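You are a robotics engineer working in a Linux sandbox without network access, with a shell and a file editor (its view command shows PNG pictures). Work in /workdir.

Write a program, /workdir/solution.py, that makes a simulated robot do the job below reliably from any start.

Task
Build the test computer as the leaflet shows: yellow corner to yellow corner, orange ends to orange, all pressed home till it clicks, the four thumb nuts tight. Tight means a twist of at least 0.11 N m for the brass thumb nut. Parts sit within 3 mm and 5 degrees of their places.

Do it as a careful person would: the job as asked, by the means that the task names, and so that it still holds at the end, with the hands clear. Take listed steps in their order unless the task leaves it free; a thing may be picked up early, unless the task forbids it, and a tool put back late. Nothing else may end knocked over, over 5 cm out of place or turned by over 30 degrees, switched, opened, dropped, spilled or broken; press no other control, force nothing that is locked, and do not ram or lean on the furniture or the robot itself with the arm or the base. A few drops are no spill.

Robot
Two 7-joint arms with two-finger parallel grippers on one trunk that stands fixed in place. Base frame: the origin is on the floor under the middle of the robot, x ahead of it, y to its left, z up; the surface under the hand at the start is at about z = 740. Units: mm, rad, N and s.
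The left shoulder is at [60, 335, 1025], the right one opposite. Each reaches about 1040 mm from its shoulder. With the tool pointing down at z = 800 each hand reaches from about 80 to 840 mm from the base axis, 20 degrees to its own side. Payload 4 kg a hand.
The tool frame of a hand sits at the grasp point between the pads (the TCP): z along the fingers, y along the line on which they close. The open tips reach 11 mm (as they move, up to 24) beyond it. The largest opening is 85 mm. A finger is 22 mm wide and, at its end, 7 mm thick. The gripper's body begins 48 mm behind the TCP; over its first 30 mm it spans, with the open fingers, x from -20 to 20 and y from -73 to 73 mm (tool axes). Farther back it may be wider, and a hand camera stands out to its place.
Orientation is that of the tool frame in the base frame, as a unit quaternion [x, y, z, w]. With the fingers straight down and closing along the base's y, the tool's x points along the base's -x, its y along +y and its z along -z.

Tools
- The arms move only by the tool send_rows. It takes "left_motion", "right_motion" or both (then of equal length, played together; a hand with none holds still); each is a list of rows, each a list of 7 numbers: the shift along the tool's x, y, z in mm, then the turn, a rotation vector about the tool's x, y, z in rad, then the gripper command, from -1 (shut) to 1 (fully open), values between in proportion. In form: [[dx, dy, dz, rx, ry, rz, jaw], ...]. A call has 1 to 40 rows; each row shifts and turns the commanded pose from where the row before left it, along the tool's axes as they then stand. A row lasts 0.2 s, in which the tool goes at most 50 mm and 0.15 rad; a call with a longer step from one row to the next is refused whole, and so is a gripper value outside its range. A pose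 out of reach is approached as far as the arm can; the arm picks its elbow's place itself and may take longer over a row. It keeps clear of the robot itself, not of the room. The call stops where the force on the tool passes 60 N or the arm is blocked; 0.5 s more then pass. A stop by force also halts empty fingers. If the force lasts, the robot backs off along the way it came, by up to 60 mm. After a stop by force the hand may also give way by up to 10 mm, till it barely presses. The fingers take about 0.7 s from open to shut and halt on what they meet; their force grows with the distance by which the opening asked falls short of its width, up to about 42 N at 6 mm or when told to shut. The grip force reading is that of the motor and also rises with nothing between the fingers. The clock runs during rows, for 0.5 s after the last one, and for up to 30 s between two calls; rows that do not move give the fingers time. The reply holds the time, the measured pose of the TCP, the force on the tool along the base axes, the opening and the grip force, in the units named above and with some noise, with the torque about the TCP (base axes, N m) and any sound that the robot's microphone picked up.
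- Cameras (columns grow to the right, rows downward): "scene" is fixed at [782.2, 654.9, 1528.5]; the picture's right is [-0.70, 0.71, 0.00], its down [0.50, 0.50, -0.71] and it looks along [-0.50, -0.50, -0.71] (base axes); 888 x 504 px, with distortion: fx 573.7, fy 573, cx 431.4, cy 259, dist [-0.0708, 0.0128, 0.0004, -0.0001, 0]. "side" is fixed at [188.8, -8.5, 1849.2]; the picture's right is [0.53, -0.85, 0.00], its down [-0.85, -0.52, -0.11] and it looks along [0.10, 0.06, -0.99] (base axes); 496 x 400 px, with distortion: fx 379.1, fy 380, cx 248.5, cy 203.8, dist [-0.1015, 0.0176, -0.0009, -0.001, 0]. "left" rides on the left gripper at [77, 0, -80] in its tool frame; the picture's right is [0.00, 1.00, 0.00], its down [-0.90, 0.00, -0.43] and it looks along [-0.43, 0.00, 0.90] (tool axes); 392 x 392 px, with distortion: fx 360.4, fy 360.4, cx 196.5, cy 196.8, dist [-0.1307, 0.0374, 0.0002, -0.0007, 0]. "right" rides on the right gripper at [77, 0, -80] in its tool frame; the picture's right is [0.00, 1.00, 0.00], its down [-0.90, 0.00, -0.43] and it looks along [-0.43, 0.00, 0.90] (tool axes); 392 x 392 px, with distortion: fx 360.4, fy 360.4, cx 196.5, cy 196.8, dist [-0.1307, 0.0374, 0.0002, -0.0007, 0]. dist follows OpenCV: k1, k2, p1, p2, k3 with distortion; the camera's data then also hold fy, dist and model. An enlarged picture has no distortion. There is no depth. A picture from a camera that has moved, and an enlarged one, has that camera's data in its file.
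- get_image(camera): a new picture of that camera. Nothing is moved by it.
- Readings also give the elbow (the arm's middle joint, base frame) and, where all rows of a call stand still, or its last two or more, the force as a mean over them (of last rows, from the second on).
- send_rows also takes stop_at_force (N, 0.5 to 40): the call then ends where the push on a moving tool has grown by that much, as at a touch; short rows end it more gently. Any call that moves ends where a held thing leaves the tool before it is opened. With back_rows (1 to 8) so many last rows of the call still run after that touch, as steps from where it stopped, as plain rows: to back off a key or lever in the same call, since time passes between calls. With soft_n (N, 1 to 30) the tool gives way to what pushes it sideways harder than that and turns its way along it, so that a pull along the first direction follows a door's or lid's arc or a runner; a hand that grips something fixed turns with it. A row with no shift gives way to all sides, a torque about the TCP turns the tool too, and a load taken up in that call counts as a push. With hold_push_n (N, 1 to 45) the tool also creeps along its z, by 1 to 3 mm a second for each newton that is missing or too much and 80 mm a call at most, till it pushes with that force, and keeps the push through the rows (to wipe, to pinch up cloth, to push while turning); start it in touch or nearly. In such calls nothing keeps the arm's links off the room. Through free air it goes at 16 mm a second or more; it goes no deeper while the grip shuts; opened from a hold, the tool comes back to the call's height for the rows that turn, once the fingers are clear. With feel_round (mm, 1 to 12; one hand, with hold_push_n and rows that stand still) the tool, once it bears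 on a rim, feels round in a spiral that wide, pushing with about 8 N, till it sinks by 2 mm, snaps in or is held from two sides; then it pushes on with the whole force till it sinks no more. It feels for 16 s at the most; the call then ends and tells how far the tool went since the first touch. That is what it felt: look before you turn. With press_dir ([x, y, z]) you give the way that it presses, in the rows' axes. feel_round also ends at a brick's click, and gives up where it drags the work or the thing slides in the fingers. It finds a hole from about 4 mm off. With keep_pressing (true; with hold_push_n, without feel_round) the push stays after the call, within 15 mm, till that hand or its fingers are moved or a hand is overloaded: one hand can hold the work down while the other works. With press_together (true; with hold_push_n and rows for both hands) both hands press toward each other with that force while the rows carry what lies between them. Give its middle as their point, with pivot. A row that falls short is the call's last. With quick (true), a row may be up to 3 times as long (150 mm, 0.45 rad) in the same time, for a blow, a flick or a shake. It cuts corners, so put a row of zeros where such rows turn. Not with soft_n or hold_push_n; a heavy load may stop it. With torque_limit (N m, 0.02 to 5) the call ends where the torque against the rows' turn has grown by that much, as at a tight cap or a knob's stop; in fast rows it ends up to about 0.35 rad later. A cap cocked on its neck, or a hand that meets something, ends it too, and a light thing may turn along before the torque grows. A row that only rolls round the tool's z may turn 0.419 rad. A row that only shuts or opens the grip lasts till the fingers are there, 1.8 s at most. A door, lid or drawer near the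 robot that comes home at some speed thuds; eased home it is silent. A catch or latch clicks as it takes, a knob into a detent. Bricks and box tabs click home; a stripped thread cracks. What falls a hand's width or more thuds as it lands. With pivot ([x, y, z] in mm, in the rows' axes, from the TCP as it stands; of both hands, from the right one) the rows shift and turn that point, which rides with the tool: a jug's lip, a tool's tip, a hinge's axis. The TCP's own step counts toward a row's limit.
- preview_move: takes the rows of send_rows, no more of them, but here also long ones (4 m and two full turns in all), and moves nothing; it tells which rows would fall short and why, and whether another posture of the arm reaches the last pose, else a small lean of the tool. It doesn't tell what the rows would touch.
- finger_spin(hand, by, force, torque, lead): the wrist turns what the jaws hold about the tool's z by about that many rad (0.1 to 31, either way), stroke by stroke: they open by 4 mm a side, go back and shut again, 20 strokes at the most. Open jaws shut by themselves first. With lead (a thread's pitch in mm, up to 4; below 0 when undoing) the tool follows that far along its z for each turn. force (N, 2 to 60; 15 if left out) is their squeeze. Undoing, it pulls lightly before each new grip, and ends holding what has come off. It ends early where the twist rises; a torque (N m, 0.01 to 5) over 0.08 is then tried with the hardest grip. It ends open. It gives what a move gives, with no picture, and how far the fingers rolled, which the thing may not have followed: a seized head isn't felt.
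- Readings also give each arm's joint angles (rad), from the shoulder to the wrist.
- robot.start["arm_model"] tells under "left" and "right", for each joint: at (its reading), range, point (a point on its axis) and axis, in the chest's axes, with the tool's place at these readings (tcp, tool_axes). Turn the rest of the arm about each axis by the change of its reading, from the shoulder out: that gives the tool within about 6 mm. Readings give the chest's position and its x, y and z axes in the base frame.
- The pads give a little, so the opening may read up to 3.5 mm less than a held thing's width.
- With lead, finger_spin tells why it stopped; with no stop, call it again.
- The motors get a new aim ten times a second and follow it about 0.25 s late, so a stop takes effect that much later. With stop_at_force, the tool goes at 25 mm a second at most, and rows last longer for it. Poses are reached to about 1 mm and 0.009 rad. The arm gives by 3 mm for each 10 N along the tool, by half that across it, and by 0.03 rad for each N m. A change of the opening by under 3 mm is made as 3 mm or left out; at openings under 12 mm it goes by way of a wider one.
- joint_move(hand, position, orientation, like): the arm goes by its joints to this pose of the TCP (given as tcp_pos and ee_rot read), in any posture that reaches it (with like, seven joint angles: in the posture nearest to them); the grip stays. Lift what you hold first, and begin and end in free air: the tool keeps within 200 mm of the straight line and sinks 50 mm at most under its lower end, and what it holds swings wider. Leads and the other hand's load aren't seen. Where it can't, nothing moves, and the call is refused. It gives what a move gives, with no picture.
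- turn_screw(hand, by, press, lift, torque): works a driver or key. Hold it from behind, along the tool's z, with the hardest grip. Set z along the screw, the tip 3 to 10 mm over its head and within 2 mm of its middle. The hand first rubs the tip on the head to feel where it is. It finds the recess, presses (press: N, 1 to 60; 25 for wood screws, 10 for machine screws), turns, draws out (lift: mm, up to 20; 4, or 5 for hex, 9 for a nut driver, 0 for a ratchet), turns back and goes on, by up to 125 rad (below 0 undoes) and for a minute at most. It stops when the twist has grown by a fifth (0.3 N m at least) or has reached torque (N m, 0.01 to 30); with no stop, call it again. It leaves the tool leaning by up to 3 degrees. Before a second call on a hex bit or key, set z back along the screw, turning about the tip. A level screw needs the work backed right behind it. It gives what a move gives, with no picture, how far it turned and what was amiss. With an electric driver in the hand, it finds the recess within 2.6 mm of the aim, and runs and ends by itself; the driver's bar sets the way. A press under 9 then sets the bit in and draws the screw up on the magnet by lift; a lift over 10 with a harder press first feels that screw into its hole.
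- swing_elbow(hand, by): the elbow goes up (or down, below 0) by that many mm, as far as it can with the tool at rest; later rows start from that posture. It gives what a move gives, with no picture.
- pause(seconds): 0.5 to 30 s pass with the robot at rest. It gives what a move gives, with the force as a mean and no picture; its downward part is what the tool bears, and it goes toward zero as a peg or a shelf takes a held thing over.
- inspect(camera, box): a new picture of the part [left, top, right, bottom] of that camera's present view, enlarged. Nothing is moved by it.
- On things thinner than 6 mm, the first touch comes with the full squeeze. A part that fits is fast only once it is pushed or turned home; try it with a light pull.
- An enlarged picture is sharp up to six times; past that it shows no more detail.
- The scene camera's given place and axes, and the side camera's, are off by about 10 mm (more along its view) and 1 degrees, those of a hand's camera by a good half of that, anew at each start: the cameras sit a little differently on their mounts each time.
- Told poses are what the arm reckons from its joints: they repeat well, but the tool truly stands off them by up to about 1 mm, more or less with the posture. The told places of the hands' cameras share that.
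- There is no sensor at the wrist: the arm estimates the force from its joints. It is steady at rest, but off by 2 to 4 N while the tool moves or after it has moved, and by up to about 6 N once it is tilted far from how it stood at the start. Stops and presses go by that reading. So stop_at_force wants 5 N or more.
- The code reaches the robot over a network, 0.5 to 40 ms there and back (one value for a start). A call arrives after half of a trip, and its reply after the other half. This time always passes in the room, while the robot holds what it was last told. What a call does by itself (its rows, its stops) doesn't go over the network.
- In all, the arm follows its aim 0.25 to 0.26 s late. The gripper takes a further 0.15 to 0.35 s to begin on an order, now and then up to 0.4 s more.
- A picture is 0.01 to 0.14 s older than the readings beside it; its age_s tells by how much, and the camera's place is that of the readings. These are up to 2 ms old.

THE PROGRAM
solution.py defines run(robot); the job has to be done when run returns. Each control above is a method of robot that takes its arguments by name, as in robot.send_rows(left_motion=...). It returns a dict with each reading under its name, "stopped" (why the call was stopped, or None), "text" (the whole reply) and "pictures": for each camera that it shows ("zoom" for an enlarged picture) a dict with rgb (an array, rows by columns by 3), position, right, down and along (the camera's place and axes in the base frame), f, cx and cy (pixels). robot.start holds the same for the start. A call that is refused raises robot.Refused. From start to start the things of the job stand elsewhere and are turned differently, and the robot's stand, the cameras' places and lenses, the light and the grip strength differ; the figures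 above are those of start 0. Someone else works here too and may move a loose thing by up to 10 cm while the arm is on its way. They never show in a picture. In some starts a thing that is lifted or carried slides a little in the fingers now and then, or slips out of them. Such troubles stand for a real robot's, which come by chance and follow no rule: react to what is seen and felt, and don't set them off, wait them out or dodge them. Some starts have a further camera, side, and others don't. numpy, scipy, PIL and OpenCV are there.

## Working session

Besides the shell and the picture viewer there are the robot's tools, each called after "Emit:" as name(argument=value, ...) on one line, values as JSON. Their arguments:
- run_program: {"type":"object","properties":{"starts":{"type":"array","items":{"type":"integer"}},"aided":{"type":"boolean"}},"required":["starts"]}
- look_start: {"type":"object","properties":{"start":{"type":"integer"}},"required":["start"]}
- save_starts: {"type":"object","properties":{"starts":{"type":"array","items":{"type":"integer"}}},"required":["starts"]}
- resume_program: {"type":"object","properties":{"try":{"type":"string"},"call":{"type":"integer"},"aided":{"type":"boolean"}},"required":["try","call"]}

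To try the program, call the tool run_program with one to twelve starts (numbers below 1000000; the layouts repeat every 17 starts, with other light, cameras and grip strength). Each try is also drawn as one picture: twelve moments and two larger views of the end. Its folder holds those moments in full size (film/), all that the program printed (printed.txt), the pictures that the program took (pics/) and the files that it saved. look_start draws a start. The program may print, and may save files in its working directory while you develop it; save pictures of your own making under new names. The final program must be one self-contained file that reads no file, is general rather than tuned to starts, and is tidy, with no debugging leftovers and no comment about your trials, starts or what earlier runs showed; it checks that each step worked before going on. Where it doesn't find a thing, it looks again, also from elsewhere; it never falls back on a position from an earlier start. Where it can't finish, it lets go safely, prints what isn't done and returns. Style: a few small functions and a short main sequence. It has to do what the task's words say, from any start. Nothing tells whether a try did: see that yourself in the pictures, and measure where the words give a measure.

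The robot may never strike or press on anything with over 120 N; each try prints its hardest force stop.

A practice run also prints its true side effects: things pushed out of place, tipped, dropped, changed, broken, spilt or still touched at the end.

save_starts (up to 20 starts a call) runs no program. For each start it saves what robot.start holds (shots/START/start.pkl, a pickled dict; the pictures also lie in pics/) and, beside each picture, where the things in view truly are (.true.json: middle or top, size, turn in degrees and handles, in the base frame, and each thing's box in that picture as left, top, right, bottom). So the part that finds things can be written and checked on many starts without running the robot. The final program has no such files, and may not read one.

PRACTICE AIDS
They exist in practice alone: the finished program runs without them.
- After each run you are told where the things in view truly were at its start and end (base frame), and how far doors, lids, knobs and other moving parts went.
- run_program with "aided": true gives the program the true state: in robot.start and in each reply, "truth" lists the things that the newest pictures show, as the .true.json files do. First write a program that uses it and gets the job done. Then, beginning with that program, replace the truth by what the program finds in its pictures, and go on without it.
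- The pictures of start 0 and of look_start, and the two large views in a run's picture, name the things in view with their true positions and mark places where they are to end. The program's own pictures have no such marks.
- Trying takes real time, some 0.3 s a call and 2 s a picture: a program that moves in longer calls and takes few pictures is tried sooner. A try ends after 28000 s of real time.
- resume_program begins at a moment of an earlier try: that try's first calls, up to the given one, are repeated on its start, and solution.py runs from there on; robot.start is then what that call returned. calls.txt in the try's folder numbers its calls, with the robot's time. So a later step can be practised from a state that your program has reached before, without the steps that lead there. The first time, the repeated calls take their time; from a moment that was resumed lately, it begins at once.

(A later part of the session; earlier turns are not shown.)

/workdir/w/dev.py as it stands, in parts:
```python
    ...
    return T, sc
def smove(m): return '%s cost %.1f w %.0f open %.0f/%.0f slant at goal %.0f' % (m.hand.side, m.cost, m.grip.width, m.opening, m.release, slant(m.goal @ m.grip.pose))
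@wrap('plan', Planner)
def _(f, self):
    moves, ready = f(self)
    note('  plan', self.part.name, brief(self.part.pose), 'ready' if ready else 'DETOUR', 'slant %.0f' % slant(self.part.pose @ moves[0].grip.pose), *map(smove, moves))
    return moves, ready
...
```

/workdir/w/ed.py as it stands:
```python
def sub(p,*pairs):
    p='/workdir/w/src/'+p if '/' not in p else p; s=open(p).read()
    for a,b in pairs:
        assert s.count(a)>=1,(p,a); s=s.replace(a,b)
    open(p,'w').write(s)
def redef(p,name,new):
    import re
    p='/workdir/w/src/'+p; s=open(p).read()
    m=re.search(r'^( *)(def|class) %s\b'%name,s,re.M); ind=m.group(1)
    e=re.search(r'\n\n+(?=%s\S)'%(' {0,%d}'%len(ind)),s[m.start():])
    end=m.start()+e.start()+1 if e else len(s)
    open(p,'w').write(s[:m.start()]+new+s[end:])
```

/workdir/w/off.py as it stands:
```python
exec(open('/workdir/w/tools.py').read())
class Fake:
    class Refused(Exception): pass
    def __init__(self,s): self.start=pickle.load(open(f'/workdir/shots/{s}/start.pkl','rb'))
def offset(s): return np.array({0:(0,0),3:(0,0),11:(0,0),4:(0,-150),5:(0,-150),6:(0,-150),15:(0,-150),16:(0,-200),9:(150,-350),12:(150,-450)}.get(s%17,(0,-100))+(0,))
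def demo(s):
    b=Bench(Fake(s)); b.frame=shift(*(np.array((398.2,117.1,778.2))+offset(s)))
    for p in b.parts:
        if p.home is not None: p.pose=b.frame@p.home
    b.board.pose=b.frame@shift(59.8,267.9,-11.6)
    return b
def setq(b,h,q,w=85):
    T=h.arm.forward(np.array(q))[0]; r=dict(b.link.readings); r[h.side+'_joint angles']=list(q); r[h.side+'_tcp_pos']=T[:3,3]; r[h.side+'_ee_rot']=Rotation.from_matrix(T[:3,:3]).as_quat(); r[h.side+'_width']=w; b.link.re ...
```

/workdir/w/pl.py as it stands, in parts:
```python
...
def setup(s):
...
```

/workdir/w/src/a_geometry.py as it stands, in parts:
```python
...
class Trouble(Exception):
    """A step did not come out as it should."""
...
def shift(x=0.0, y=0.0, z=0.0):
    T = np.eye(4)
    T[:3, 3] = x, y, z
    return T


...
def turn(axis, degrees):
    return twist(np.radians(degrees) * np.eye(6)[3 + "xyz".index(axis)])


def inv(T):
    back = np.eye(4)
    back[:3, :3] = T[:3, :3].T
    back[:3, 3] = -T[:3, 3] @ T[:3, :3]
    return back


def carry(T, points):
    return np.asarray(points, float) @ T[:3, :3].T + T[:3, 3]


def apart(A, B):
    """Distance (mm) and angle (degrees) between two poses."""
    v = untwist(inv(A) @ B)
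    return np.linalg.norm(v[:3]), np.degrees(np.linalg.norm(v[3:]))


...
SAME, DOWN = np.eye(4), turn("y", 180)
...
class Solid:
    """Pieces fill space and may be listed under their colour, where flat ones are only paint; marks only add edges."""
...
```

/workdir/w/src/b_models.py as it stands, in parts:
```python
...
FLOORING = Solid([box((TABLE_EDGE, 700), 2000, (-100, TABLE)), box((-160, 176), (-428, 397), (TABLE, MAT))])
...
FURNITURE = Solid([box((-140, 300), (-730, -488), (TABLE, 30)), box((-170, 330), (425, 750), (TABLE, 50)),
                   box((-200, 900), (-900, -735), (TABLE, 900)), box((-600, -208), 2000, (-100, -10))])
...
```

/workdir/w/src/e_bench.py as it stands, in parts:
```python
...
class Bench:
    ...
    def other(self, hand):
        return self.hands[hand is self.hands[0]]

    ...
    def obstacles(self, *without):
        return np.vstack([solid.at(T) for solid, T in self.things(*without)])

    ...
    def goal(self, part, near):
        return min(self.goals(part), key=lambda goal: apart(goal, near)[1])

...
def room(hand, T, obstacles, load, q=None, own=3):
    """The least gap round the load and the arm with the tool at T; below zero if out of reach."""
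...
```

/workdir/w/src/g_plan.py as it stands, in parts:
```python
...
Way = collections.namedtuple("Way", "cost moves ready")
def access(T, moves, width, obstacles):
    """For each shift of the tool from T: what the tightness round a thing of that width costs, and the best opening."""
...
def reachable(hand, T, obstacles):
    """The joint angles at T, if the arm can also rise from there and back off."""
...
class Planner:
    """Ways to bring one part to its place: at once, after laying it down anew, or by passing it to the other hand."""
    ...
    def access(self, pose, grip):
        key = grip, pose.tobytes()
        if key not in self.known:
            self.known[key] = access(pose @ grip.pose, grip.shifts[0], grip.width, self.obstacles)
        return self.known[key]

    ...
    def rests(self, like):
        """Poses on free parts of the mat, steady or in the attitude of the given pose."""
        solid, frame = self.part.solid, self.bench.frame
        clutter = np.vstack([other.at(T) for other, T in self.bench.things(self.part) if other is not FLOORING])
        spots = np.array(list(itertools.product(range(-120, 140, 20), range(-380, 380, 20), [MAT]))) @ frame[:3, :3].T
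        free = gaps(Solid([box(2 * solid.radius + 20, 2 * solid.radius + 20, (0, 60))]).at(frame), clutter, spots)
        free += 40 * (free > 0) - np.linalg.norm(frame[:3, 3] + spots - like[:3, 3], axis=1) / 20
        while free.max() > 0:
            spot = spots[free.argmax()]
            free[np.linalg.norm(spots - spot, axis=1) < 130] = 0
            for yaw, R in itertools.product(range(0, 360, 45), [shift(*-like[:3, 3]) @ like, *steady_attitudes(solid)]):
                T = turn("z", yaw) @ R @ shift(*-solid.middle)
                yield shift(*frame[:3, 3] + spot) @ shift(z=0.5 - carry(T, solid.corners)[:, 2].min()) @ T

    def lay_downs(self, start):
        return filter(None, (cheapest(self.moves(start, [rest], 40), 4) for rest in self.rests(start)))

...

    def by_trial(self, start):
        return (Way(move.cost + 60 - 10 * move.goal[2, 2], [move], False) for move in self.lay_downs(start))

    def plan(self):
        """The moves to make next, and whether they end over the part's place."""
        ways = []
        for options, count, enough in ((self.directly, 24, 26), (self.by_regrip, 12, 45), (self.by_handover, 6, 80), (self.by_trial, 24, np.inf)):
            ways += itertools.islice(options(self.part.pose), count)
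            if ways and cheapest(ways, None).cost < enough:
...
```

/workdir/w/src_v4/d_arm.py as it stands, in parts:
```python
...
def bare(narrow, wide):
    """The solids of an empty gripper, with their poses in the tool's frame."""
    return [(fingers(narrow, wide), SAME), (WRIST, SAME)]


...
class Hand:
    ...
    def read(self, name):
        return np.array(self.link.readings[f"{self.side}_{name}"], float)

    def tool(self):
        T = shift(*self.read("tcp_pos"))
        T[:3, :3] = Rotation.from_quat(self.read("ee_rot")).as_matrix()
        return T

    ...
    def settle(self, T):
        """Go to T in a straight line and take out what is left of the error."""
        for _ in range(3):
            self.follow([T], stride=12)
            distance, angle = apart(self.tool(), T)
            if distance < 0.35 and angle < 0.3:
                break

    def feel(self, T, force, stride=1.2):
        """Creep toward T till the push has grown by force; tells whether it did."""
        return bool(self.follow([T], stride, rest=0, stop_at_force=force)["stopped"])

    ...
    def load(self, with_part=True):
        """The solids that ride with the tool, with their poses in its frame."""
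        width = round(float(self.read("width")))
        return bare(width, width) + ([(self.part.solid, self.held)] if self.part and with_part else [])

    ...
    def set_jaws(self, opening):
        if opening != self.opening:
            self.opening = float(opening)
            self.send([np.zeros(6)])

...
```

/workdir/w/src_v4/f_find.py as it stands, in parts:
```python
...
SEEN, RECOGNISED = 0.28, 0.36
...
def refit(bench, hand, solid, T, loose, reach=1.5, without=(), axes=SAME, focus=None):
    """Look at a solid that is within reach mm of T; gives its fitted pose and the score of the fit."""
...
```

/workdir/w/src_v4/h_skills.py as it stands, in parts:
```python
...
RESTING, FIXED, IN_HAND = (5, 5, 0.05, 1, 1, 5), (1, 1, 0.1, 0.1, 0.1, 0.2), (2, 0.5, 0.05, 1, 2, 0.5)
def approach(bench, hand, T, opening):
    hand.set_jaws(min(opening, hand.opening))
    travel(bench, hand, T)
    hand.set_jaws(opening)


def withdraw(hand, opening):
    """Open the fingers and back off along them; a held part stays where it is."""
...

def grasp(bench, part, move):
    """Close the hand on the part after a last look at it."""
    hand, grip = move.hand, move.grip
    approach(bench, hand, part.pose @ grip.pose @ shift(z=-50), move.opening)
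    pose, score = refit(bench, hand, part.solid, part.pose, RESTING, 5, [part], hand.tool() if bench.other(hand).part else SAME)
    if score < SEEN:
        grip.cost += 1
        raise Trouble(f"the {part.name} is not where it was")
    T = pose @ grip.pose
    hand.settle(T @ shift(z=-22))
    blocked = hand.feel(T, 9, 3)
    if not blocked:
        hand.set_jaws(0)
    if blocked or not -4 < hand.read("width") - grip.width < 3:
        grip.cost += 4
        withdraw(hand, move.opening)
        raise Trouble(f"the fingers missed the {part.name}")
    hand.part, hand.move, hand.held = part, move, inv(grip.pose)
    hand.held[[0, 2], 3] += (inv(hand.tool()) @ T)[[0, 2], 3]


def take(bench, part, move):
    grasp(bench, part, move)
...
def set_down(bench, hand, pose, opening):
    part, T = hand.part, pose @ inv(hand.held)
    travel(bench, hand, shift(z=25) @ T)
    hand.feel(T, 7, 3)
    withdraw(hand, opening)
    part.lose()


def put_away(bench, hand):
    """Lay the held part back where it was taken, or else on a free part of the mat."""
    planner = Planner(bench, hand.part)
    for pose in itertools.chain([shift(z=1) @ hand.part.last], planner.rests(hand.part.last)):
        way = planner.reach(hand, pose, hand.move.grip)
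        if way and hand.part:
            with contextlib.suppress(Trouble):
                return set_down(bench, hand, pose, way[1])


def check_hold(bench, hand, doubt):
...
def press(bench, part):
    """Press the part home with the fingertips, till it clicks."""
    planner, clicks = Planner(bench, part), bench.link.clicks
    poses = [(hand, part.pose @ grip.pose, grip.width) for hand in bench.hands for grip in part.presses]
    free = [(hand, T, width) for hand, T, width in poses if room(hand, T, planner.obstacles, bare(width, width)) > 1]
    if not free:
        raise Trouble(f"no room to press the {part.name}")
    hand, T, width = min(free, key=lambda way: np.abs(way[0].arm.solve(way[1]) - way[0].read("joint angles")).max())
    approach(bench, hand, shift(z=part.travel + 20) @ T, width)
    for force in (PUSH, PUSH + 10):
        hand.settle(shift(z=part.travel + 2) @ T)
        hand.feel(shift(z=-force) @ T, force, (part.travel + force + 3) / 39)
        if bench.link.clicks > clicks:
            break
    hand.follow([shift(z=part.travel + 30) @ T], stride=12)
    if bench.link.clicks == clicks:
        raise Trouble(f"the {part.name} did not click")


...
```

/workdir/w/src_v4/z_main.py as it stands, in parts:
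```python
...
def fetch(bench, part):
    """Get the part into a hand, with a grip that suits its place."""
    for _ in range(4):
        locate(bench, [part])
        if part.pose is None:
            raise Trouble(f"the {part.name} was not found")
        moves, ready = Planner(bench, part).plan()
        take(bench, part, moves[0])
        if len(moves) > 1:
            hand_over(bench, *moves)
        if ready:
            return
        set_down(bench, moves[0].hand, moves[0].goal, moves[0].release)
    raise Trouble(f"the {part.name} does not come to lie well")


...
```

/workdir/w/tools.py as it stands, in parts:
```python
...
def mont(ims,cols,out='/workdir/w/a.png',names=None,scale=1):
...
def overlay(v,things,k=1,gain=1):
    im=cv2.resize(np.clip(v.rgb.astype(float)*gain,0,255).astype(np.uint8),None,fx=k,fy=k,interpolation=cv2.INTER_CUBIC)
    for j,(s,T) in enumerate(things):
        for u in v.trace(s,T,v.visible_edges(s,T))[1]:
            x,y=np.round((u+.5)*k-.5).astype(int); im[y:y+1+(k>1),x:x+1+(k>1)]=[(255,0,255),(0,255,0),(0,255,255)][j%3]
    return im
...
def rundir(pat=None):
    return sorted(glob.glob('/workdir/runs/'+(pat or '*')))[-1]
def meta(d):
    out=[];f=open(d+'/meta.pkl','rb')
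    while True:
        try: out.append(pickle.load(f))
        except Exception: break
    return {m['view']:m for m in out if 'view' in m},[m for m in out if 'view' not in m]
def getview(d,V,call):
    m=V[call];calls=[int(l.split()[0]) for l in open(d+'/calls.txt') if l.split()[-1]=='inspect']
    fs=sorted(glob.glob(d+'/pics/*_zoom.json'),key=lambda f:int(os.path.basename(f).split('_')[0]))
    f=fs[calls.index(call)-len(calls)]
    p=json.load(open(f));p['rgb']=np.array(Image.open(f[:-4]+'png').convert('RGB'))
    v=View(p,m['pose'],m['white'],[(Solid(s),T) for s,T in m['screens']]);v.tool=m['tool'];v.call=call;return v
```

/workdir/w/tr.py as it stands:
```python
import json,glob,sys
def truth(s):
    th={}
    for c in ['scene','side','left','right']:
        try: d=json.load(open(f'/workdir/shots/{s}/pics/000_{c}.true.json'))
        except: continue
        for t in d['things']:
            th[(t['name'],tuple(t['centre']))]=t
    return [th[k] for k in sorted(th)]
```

View /workdir/w/a.png

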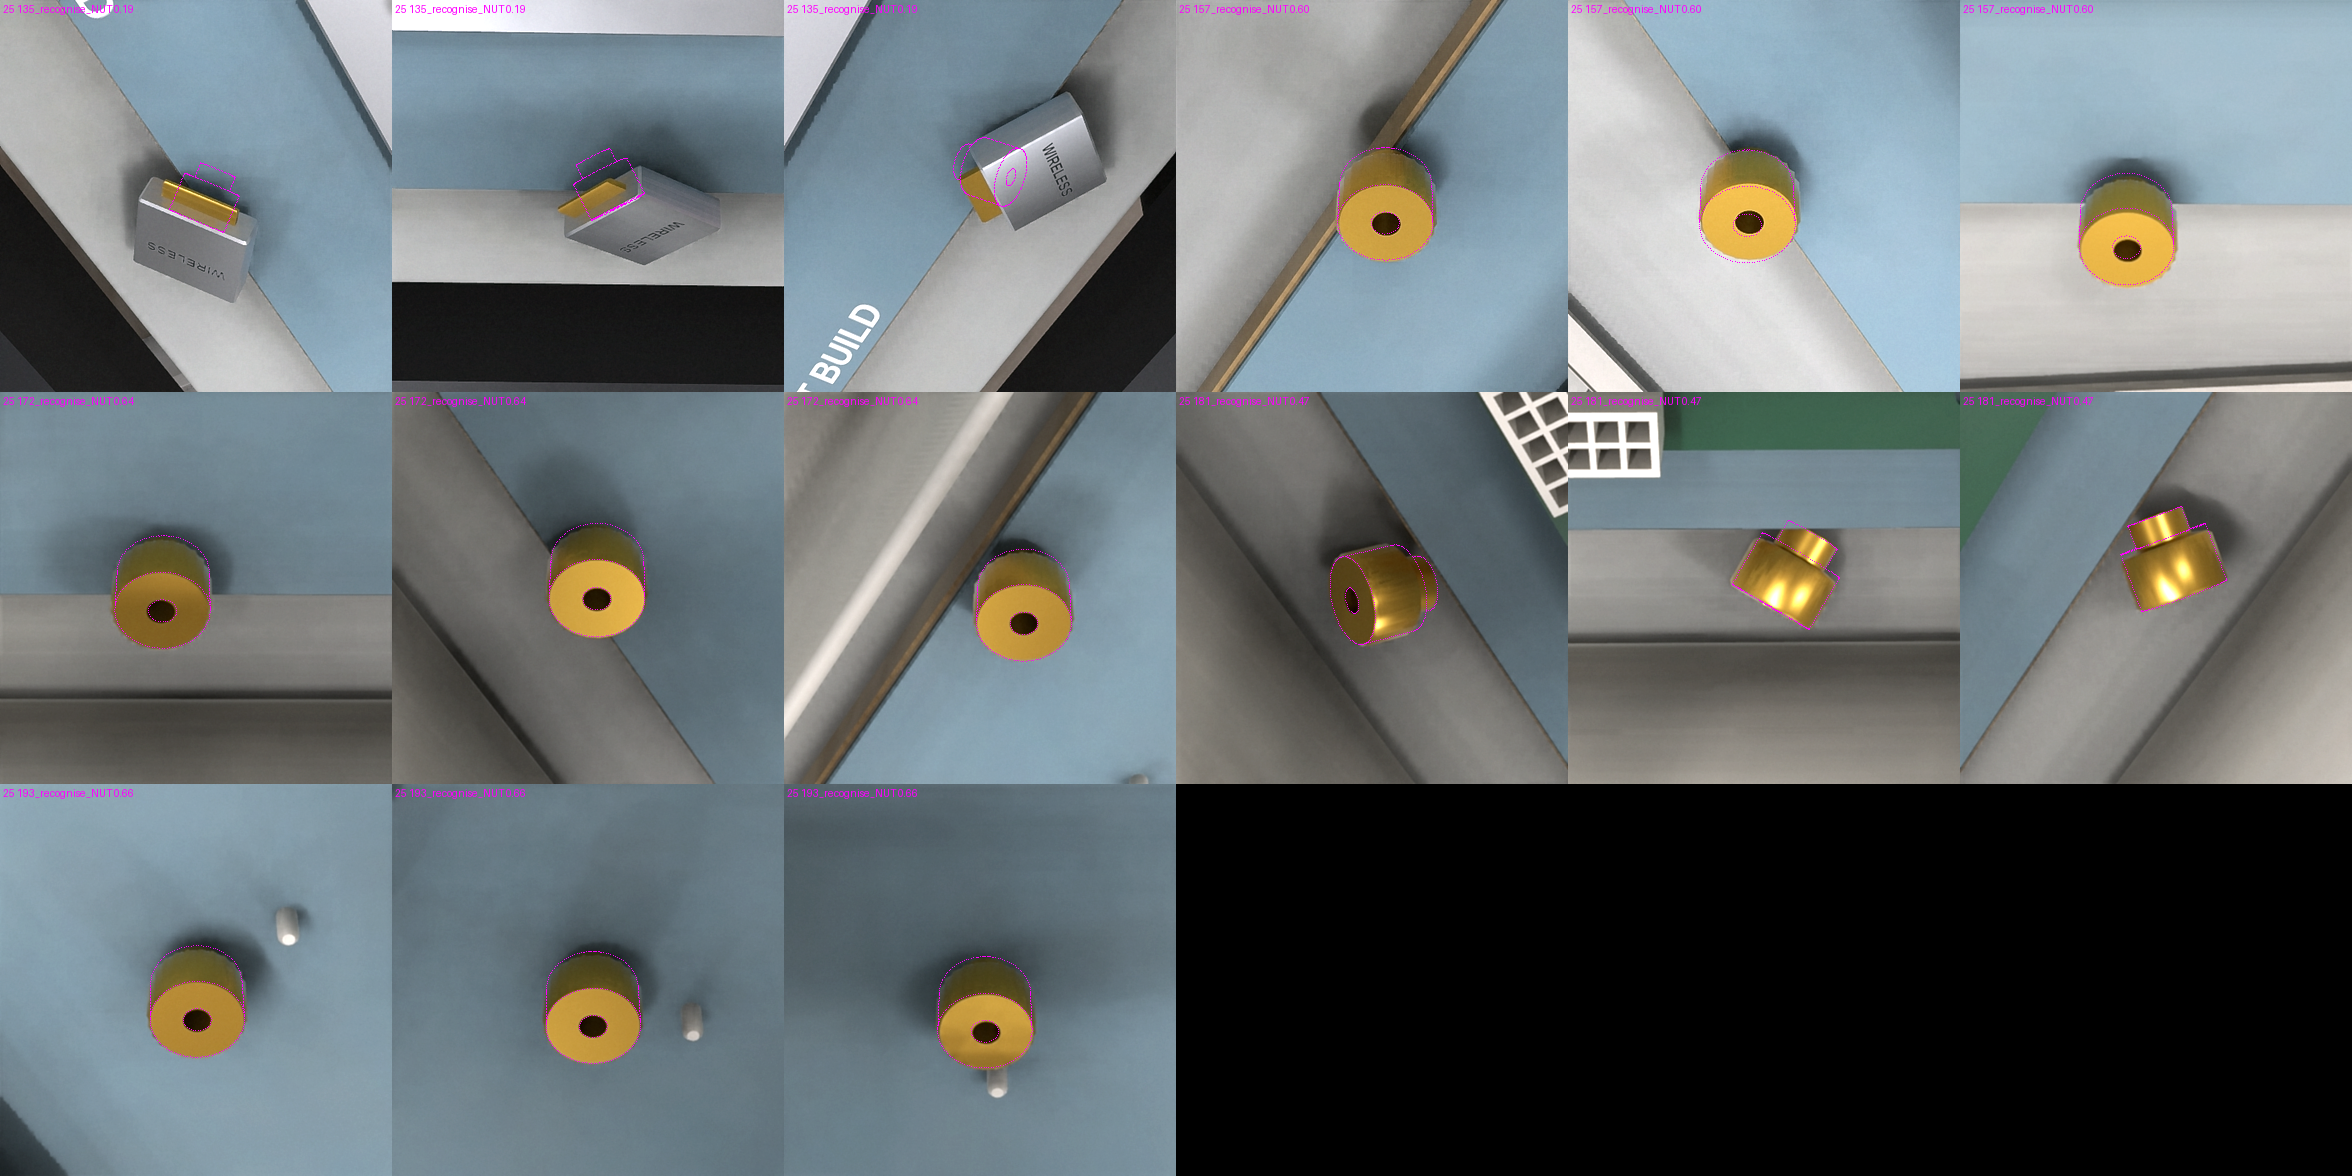

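```bash
cd /workdir; python3 - <<'EOF'
import sys; sys.path.insert(0,'w')
from tr import truth
import json,glob
for s in (8,0,12):
    names=set()
    for f in glob.glob(f'shots/{s}/pics/*.true.json'):
        d=json.load(open(f))
        for t in (d if isinstance(d,list) else d.get('things',d)):
            if isinstance(t,dict) and t.get('name') not in names:
                names.add(t.get('name'))
    print(s,names)
EOF
python3 - <<'EOF'
exec(open('/workdir/w/pl.py').read())
d=rundir('024_start25'); V,D=meta(d); b=setup(8)
ims=[]
for c,m in V.items():
    p=carry(inv(b.frame),m['point'])
    if m['radius']>150 and abs(p[1])>300:
        v=getview(d,V,c); v.screens=[]
        F=Solid(FURNITURE.pieces[:2],[],4); ims.append(overlay(v,[(F,b.frame),(Solid(FLOORING.pieces[1:],[],4),b.frame)],2))
mont(ims[:6],3)
EOF
```

```text
8 {'cooler fan', 'security module', 'brass thumb nut', 'green mainboard', 'boot stick', 'beeper module', 'white memory module', 'processor', 'tower cooler', 'wireless module', 'socket frame', 'chipset heat sink'}
0 {'cooler fan', 'security module', 'brass thumb nut', 'green mainboard', 'boot stick', 'beeper module', 'white memory module', 'processor', 'tower cooler', 'wireless module', 'socket frame', 'chipset heat sink'}
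12 {'cooler fan', 'security module', 'brass thumb nut', 'green mainboard', 'boot stick', 'beeper module', 'white memory module', 'processor', 'tower cooler', 'wireless module', 'socket frame', 'chipset heat sink'}
```

View /workdir/w/a.png

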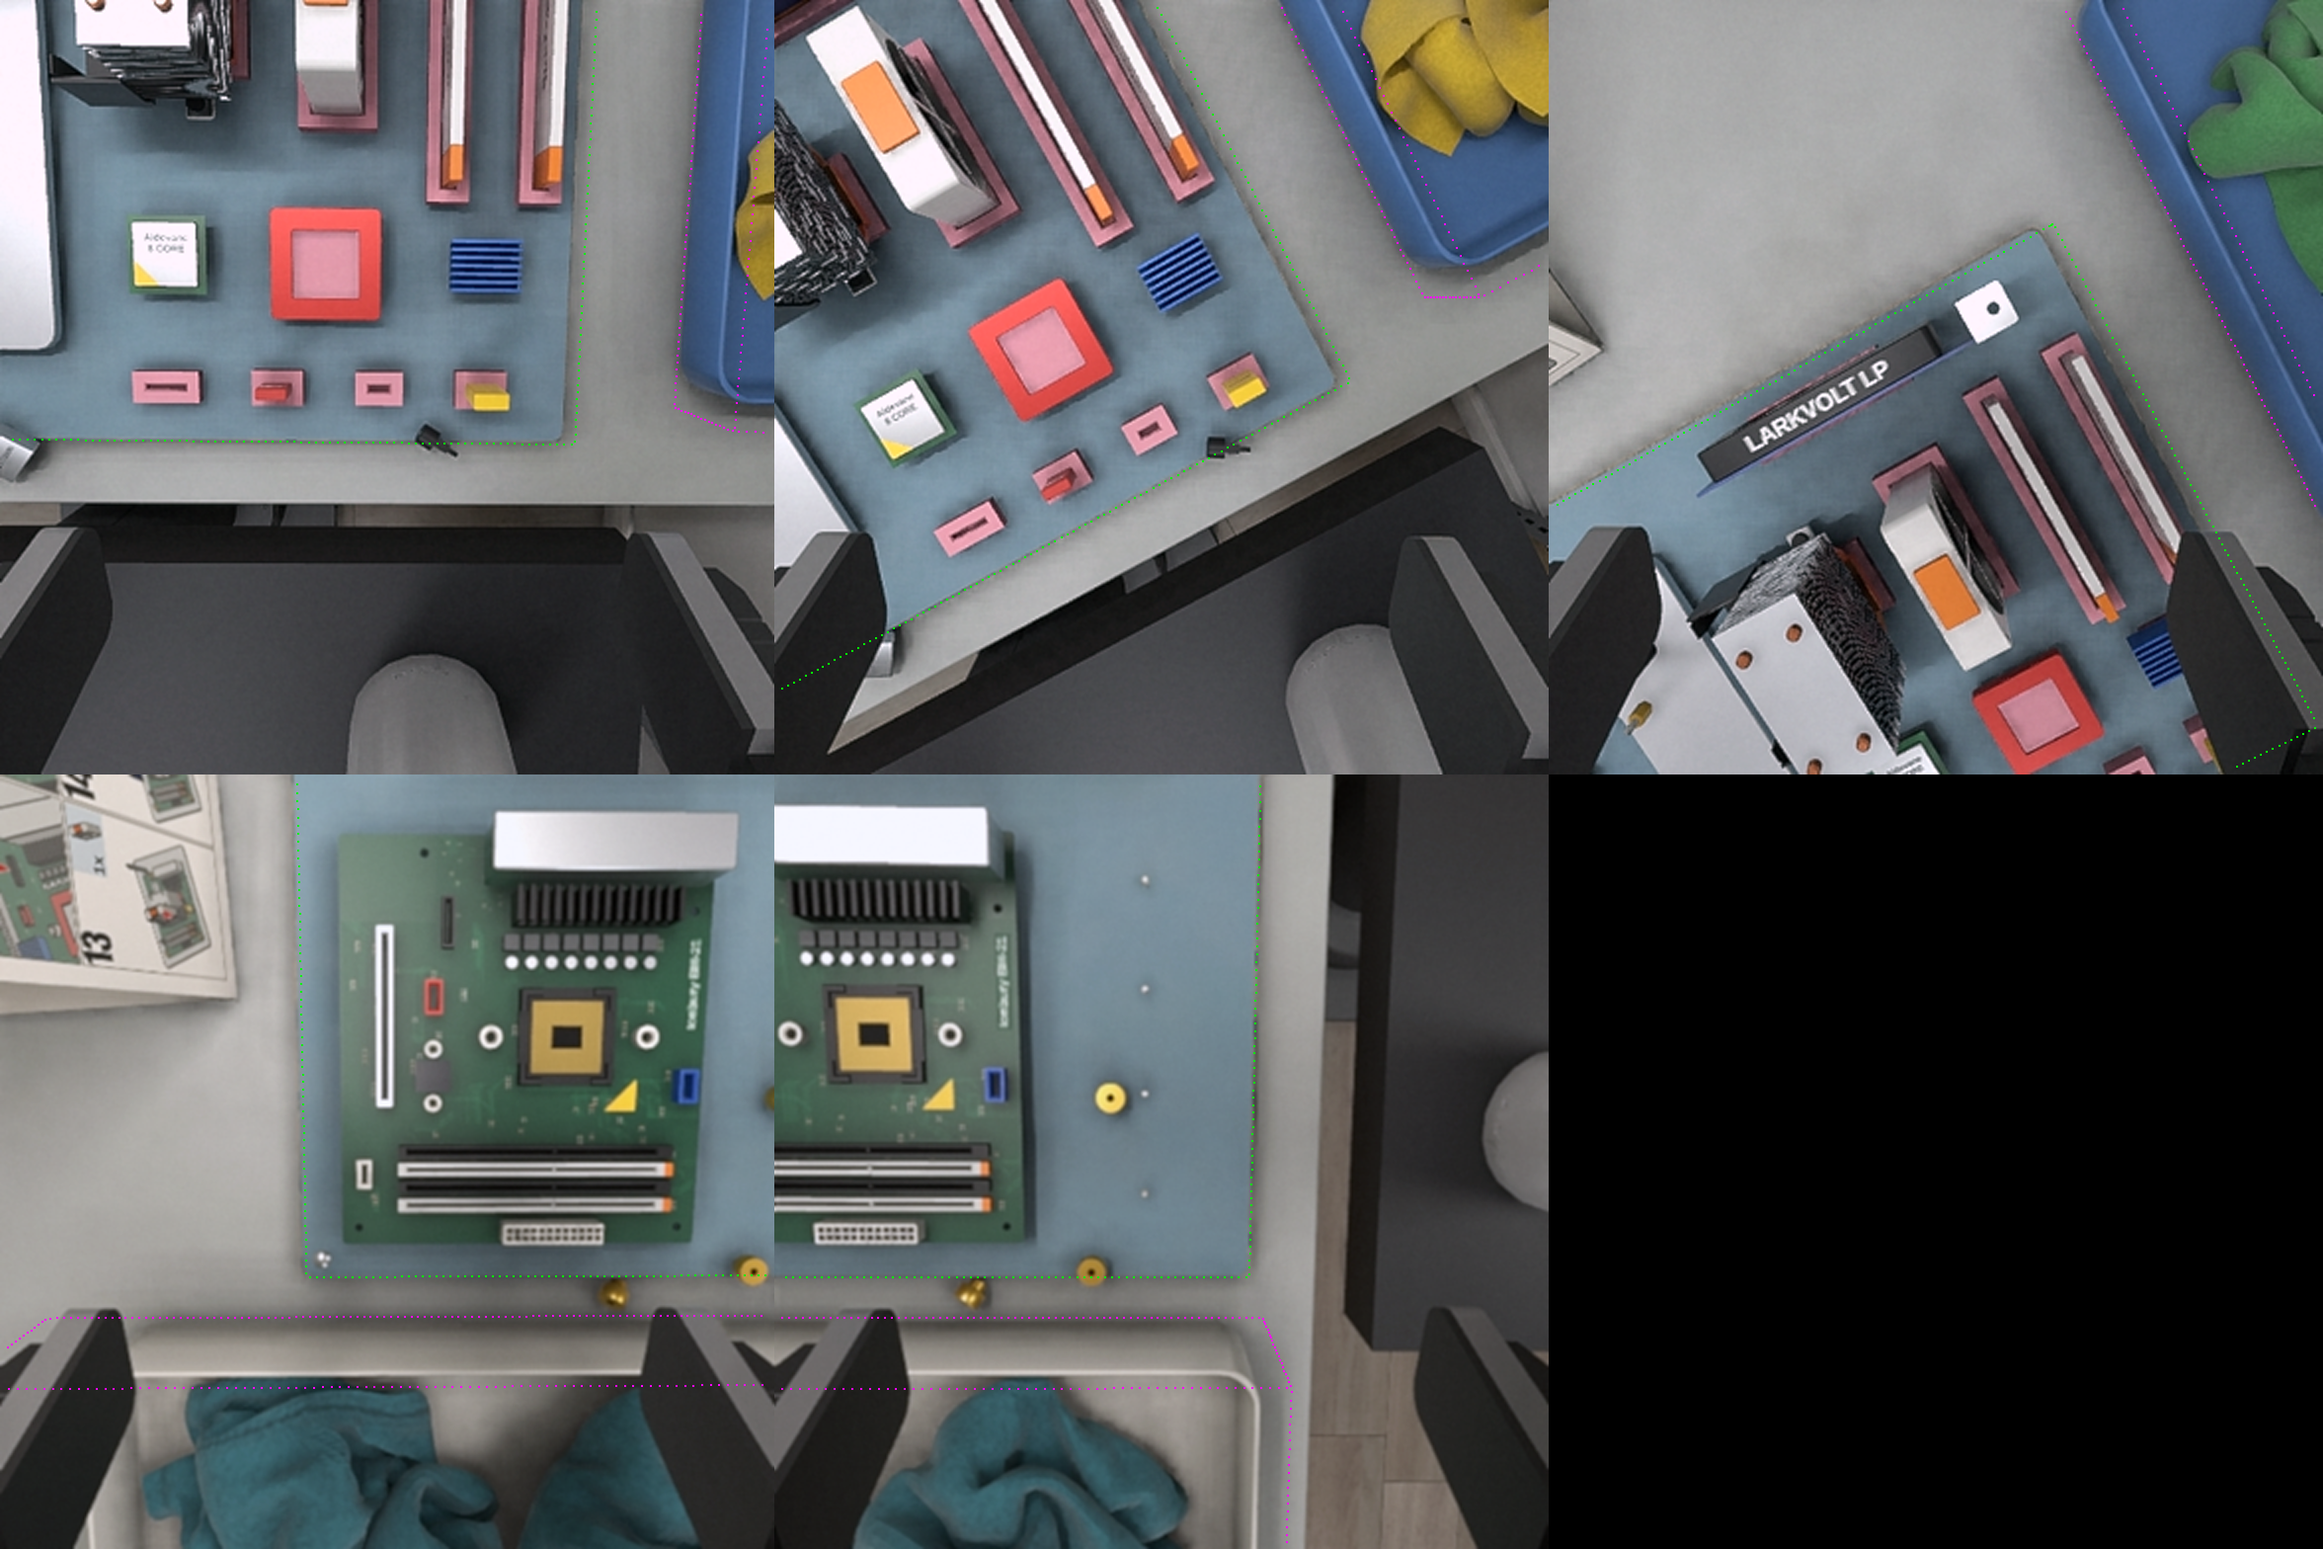

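```bash
cd /workdir; cat > /tmp/e3.py <<'EOF'
exec(open('/workdir/w/ed.py').read())
redef('g_plan.py','by_trial','''    def by_trial(self, start):
        """Lay the part down more upright or more in the open; the fingers may turn it as they close."""
        middle = shift(*carry(start, self.part.solid.middle))
        for degrees in (0, -15, 15, -30, 30):
            skew = inv(start) @ middle @ turn("z", degrees) @ inv(middle) @ start
            for move in self.lay_downs(start @ skew):
                yield Way(move.cost + 60 + abs(degrees) - 10 * move.goal[2, 2], [move._replace(place=skew @ move.place, goal=move.goal @ inv(skew))], False)
''')
sub('g_plan.py',('''        while free.max() > 0:
            spot''','''        for _ in range(4):
            spot'''),('axis=1) < 130] = 0','axis=1) < 130] -= 99'))
redef('h_skills.py','grasp','''def grasp(bench, part, move):
    """Close the hand on the part after a last look at it."""
    hand, grip = move.hand, move.grip
    approach(bench, hand, part.pose @ move.place @ shift(z=-50), move.opening)
    pose, score = refit(bench, hand, part.solid, part.pose, RESTING, 5, [part], hand.tool() if bench.other(hand).part else SAME)
    if score < SEEN:
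        grip.cost += 1
        raise Trouble(f"the {part.name} is not where it was")
    T = pose @ move.place
    for side in (0, 0.7, -0.7):
        hand.settle(T @ shift(y=side, z=-36))
        blocked = hand.feel(T @ shift(y=side), 9, 3) and apart(hand.tool(), T)[0] > 2
        if not blocked:
            hand.set_jaws(0)
            break
    if blocked or not -4 < hand.read("width") - grip.width < 3:
        grip.cost += 4
        withdraw(hand, move.opening)
        raise Trouble(f"the fingers missed the {part.name}")
    hand.part, hand.move, hand.held = part, move, inv(move.place)
    hand.held[[0, 2], 3] += (inv(hand.tool()) @ T)[[0, 2], 3]
''')
redef('h_skills.py','put_away','''def put_away(bench, hand):
    """Lay the held part back where it was taken, or else on a free part of the mat."""
    planner = Planner(bench, hand.part)
    for pose in itertools.chain([shift(z=1) @ hand.part.last], planner.rests(hand.part.last)):
        T = pose @ inv(hand.held)
        (cost,), (opening,) = access(T, np.zeros((1, 3)), hand.move.grip.width, planner.obstacles)
        if hand.part and np.isfinite(cost) and reachable(hand, T, planner.obstacles) is not None:
            with contextlib.suppress(Trouble):
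                return set_down(bench, hand, pose, opening)
''')
sub('h_skills.py',('''    planner, clicks = Planner(bench, part), bench.link.clicks
    poses = [(hand, part.pose @ grip.pose, grip.width) for hand in bench.hands for grip in part.presses]
    free = [(hand, T, width) for hand, T, width in poses if room(hand, T, planner.obstacles, bare(width, width)) > 1]''',
'''    obstacles, clicks = bench.obstacles(part), bench.link.clicks
    poses = [(hand, part.pose @ place, width) for hand in bench.hands for place, width in part.presses]
    free = [(hand, T, width) for hand, T, width in poses if room(hand, T, obstacles, bare(width, width)) > 1]'''))
sub('/workdir/w/dev.py',('m.goal @ m.grip.pose','m.goal @ m.place'),('moves[0].grip.pose','moves[0].place'))
sub('/workdir/w/t18.py',('moves[0].grip.pose','moves[0].place'))
EOF
python3 /tmp/e3.py; python3 w/t18.py '(8,7,12)' '(3,9)'; w/build.sh 'SKIP_TIGHT=True'; grep CHECKPOINT runs/02[34]*/log.txt
```

```text
== 8
   3 thumb nut 12s [tilt 60 sl12 l c6 w16 o30/30 g12][tilt 60 sl50 l c7 w16 o30/30 g10]
   9 beeper mo 0s [tilt 89 sl59 l c13 w12 o26/26 g30]
== 7
   3 thumb nut 1s [tilt 1 sl19 r c6 w16 o30/30 g20]
   9 beeper mo 123s [tilt 180 sl10 l c6 w12 o26/26 g10][tilt 180 sl40 r c11 w5 o19/19 g50][tilt 90 sl40 l c16 w12 o26/26 g50]
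== 12
   3 thumb nut 0s [tilt 0 sl0 r c4 w16 o30/30 g0]
   9 beeper mo 68s [tilt 180 sl10 r c8 w5 o19/17 g73 > l c9 w12 o26/26 g30]
runs/023_start18/log.txt:[215 263 c45] CHECKPOINT before 0 mainboard call 215 MB 231
runs/023_start23/log.txt:[189 210 c30] CHECKPOINT before 0 mainboard call 189 MB 256
runs/023_start27/log.txt:[196 229 c28] CHECKPOINT before 0 mainboard call 196 MB 257
runs/024_start17/log.txt:[215 277 c44] CHECKPOINT before 0 mainboard call 215 MB 244
runs/024_start19/log.txt:[205 246 c49] CHECKPOINT before 0 mainboard call 205 MB 242
runs/024_start20/log.txt:[203 262 c45] CHECKPOINT before 0 mainboard call 203 MB 246
runs/024_start21/log.txt:[204 250 c48] CHECKPOINT before 0 mainboard call 204 MB 256
runs/024_start22/log.txt:[202 240 c37] CHECKPOINT before 0 mainboard call 202 MB 244
runs/024_start24/log.txt:[193 222 c32] CHECKPOINT before 0 mainboard call 193 MB 243
runs/024_start25/log.txt:[194 227 c33] CHECKPOINT before 0 mainboard call 194 MB 257
```

Emit:
resume_program(try="023_start27", call=196)

```text
start 27: the program ran to its end; ended at 2152 s after 1160 calls; force stops 1, the hardest at 60 N; side effects: none; picture: runs/025_start27/film.png
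truly, at the start (base frame, mm): green mainboard middle [458.0, 285.0, 782.0], turned -90.0 degrees; processor middle [340.0, -190.0, 767.0], turned -90.0 degrees; brass thumb nut middle [247.0, 390.0, 758.0], turned -48.0 degrees; brass thumb nut middle [336.0, 301.0, 758.0], turned 37.0 degrees; brass thumb nut middle [337.0, 384.0, 758.0], turned -83.0 degrees; brass thumb nut middle [247.0, 4.0, 758.0], turned -67.0 degrees; socket frame middle [336.0, -272.0, 764.0], turned -90.0 degrees; chipset heat sink middle [304.0, -397.0, 760.0], turned 176.0 degrees; wireless module middle [355.0, -415.0, 751.0], turned -91.0 degrees; security module middle [270.0, -245.0, 769.0], turned -90.0 degrees; beeper module middle [269.0, -131.0, 757.0], turned 39.0 degrees; boot stick middle [270.0, -355.0, 778.0], turned -90.0 degrees; white memory module middle [443.0, -336.0, 769.0], turned -90.0 degrees; white memory module middle [443.0, -384.0, 769.0], turned -90.0 degrees; tower cooler middle [453.0, -195.0, 808.0], turned -90.0 degrees; cooler fan middle [453.0, -278.0, 792.0], turned -90.0 degrees
truly, at the end (base frame, mm): green mainboard middle [398.0, 16.0, 794.0], turned -90.0 degrees; processor middle [376.0, 11.0, 784.0], turned -90.0 degrees; brass thumb nut middle [479.0, -99.0, 870.0], turned -47.0 degrees; brass thumb nut middle [484.0, 113.0, 790.0], turned 76.0 degrees; brass thumb nut middle [312.0, 113.0, 790.0], turned -92.0 degrees; brass thumb nut middle [450.0, -79.0, 790.0], turned -72.0 degrees; socket frame middle [376.0, 11.0, 782.0], turned 0.0 degrees; chipset heat sink middle [445.0, 31.0, 788.0], turned -91.0 degrees; wireless module middle [438.0, -46.0, 796.0], turned -90.0 degrees; beeper module middle [481.0, 82.0, 790.0], turned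 -90.0 degrees; boot stick middle [314.0, 36.0, 802.0], turned -90.0 degrees; white memory module middle [393.0, 80.0, 798.0], turned -90.0 degrees; white memory module middle [393.0, 99.0, 797.0], turned -90.0 degrees; tower cooler middle [376.0, 26.0, 836.0], turned -90.0 degrees; cooler fan middle [376.0, 44.0, 854.0], turned -90.0 degrees; small video card middle [480.0, -23.0, 820.0], turned -90.0 degrees
Attempt 1: the chipset heat sink did not click.
Attempt 1: the other arm is in the way.
Attempt 2: no way was found to get hold of the wireless module.
Attempt 3: no way was found to get hold of the wireless module.
Attempt 4: no way was found to get hold of the wireless module.
Attempt 5: no way was found to get hold of the wireless module.
Attempt 1: no way was found to get hold of the beeper module.
Attempt 2: the beeper module stays 3.1 mm off its seat.
Attempt 3: the right arm was stopped: stopped in row 7 (right hand): the force on the tool passed its limit at 60 N (the readings are from after the stop); the commanded pose is now the measured one.
Attempt 4: the beeper module cannot be made out in the fingers.
Attempt 5: the beeper module cannot be made out in the fingers.
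Attempt 6: the beeper module cannot be made out in the fingers.
Attempt 1: no free way for the left arm.
Attempt 1: the memory module has left the fingers.
Attempt 2: the fingers missed the memory module.
Attempt 3: the fingers missed the memory module.
Attempt 1: the other arm is in the way.
The computer is built.
```

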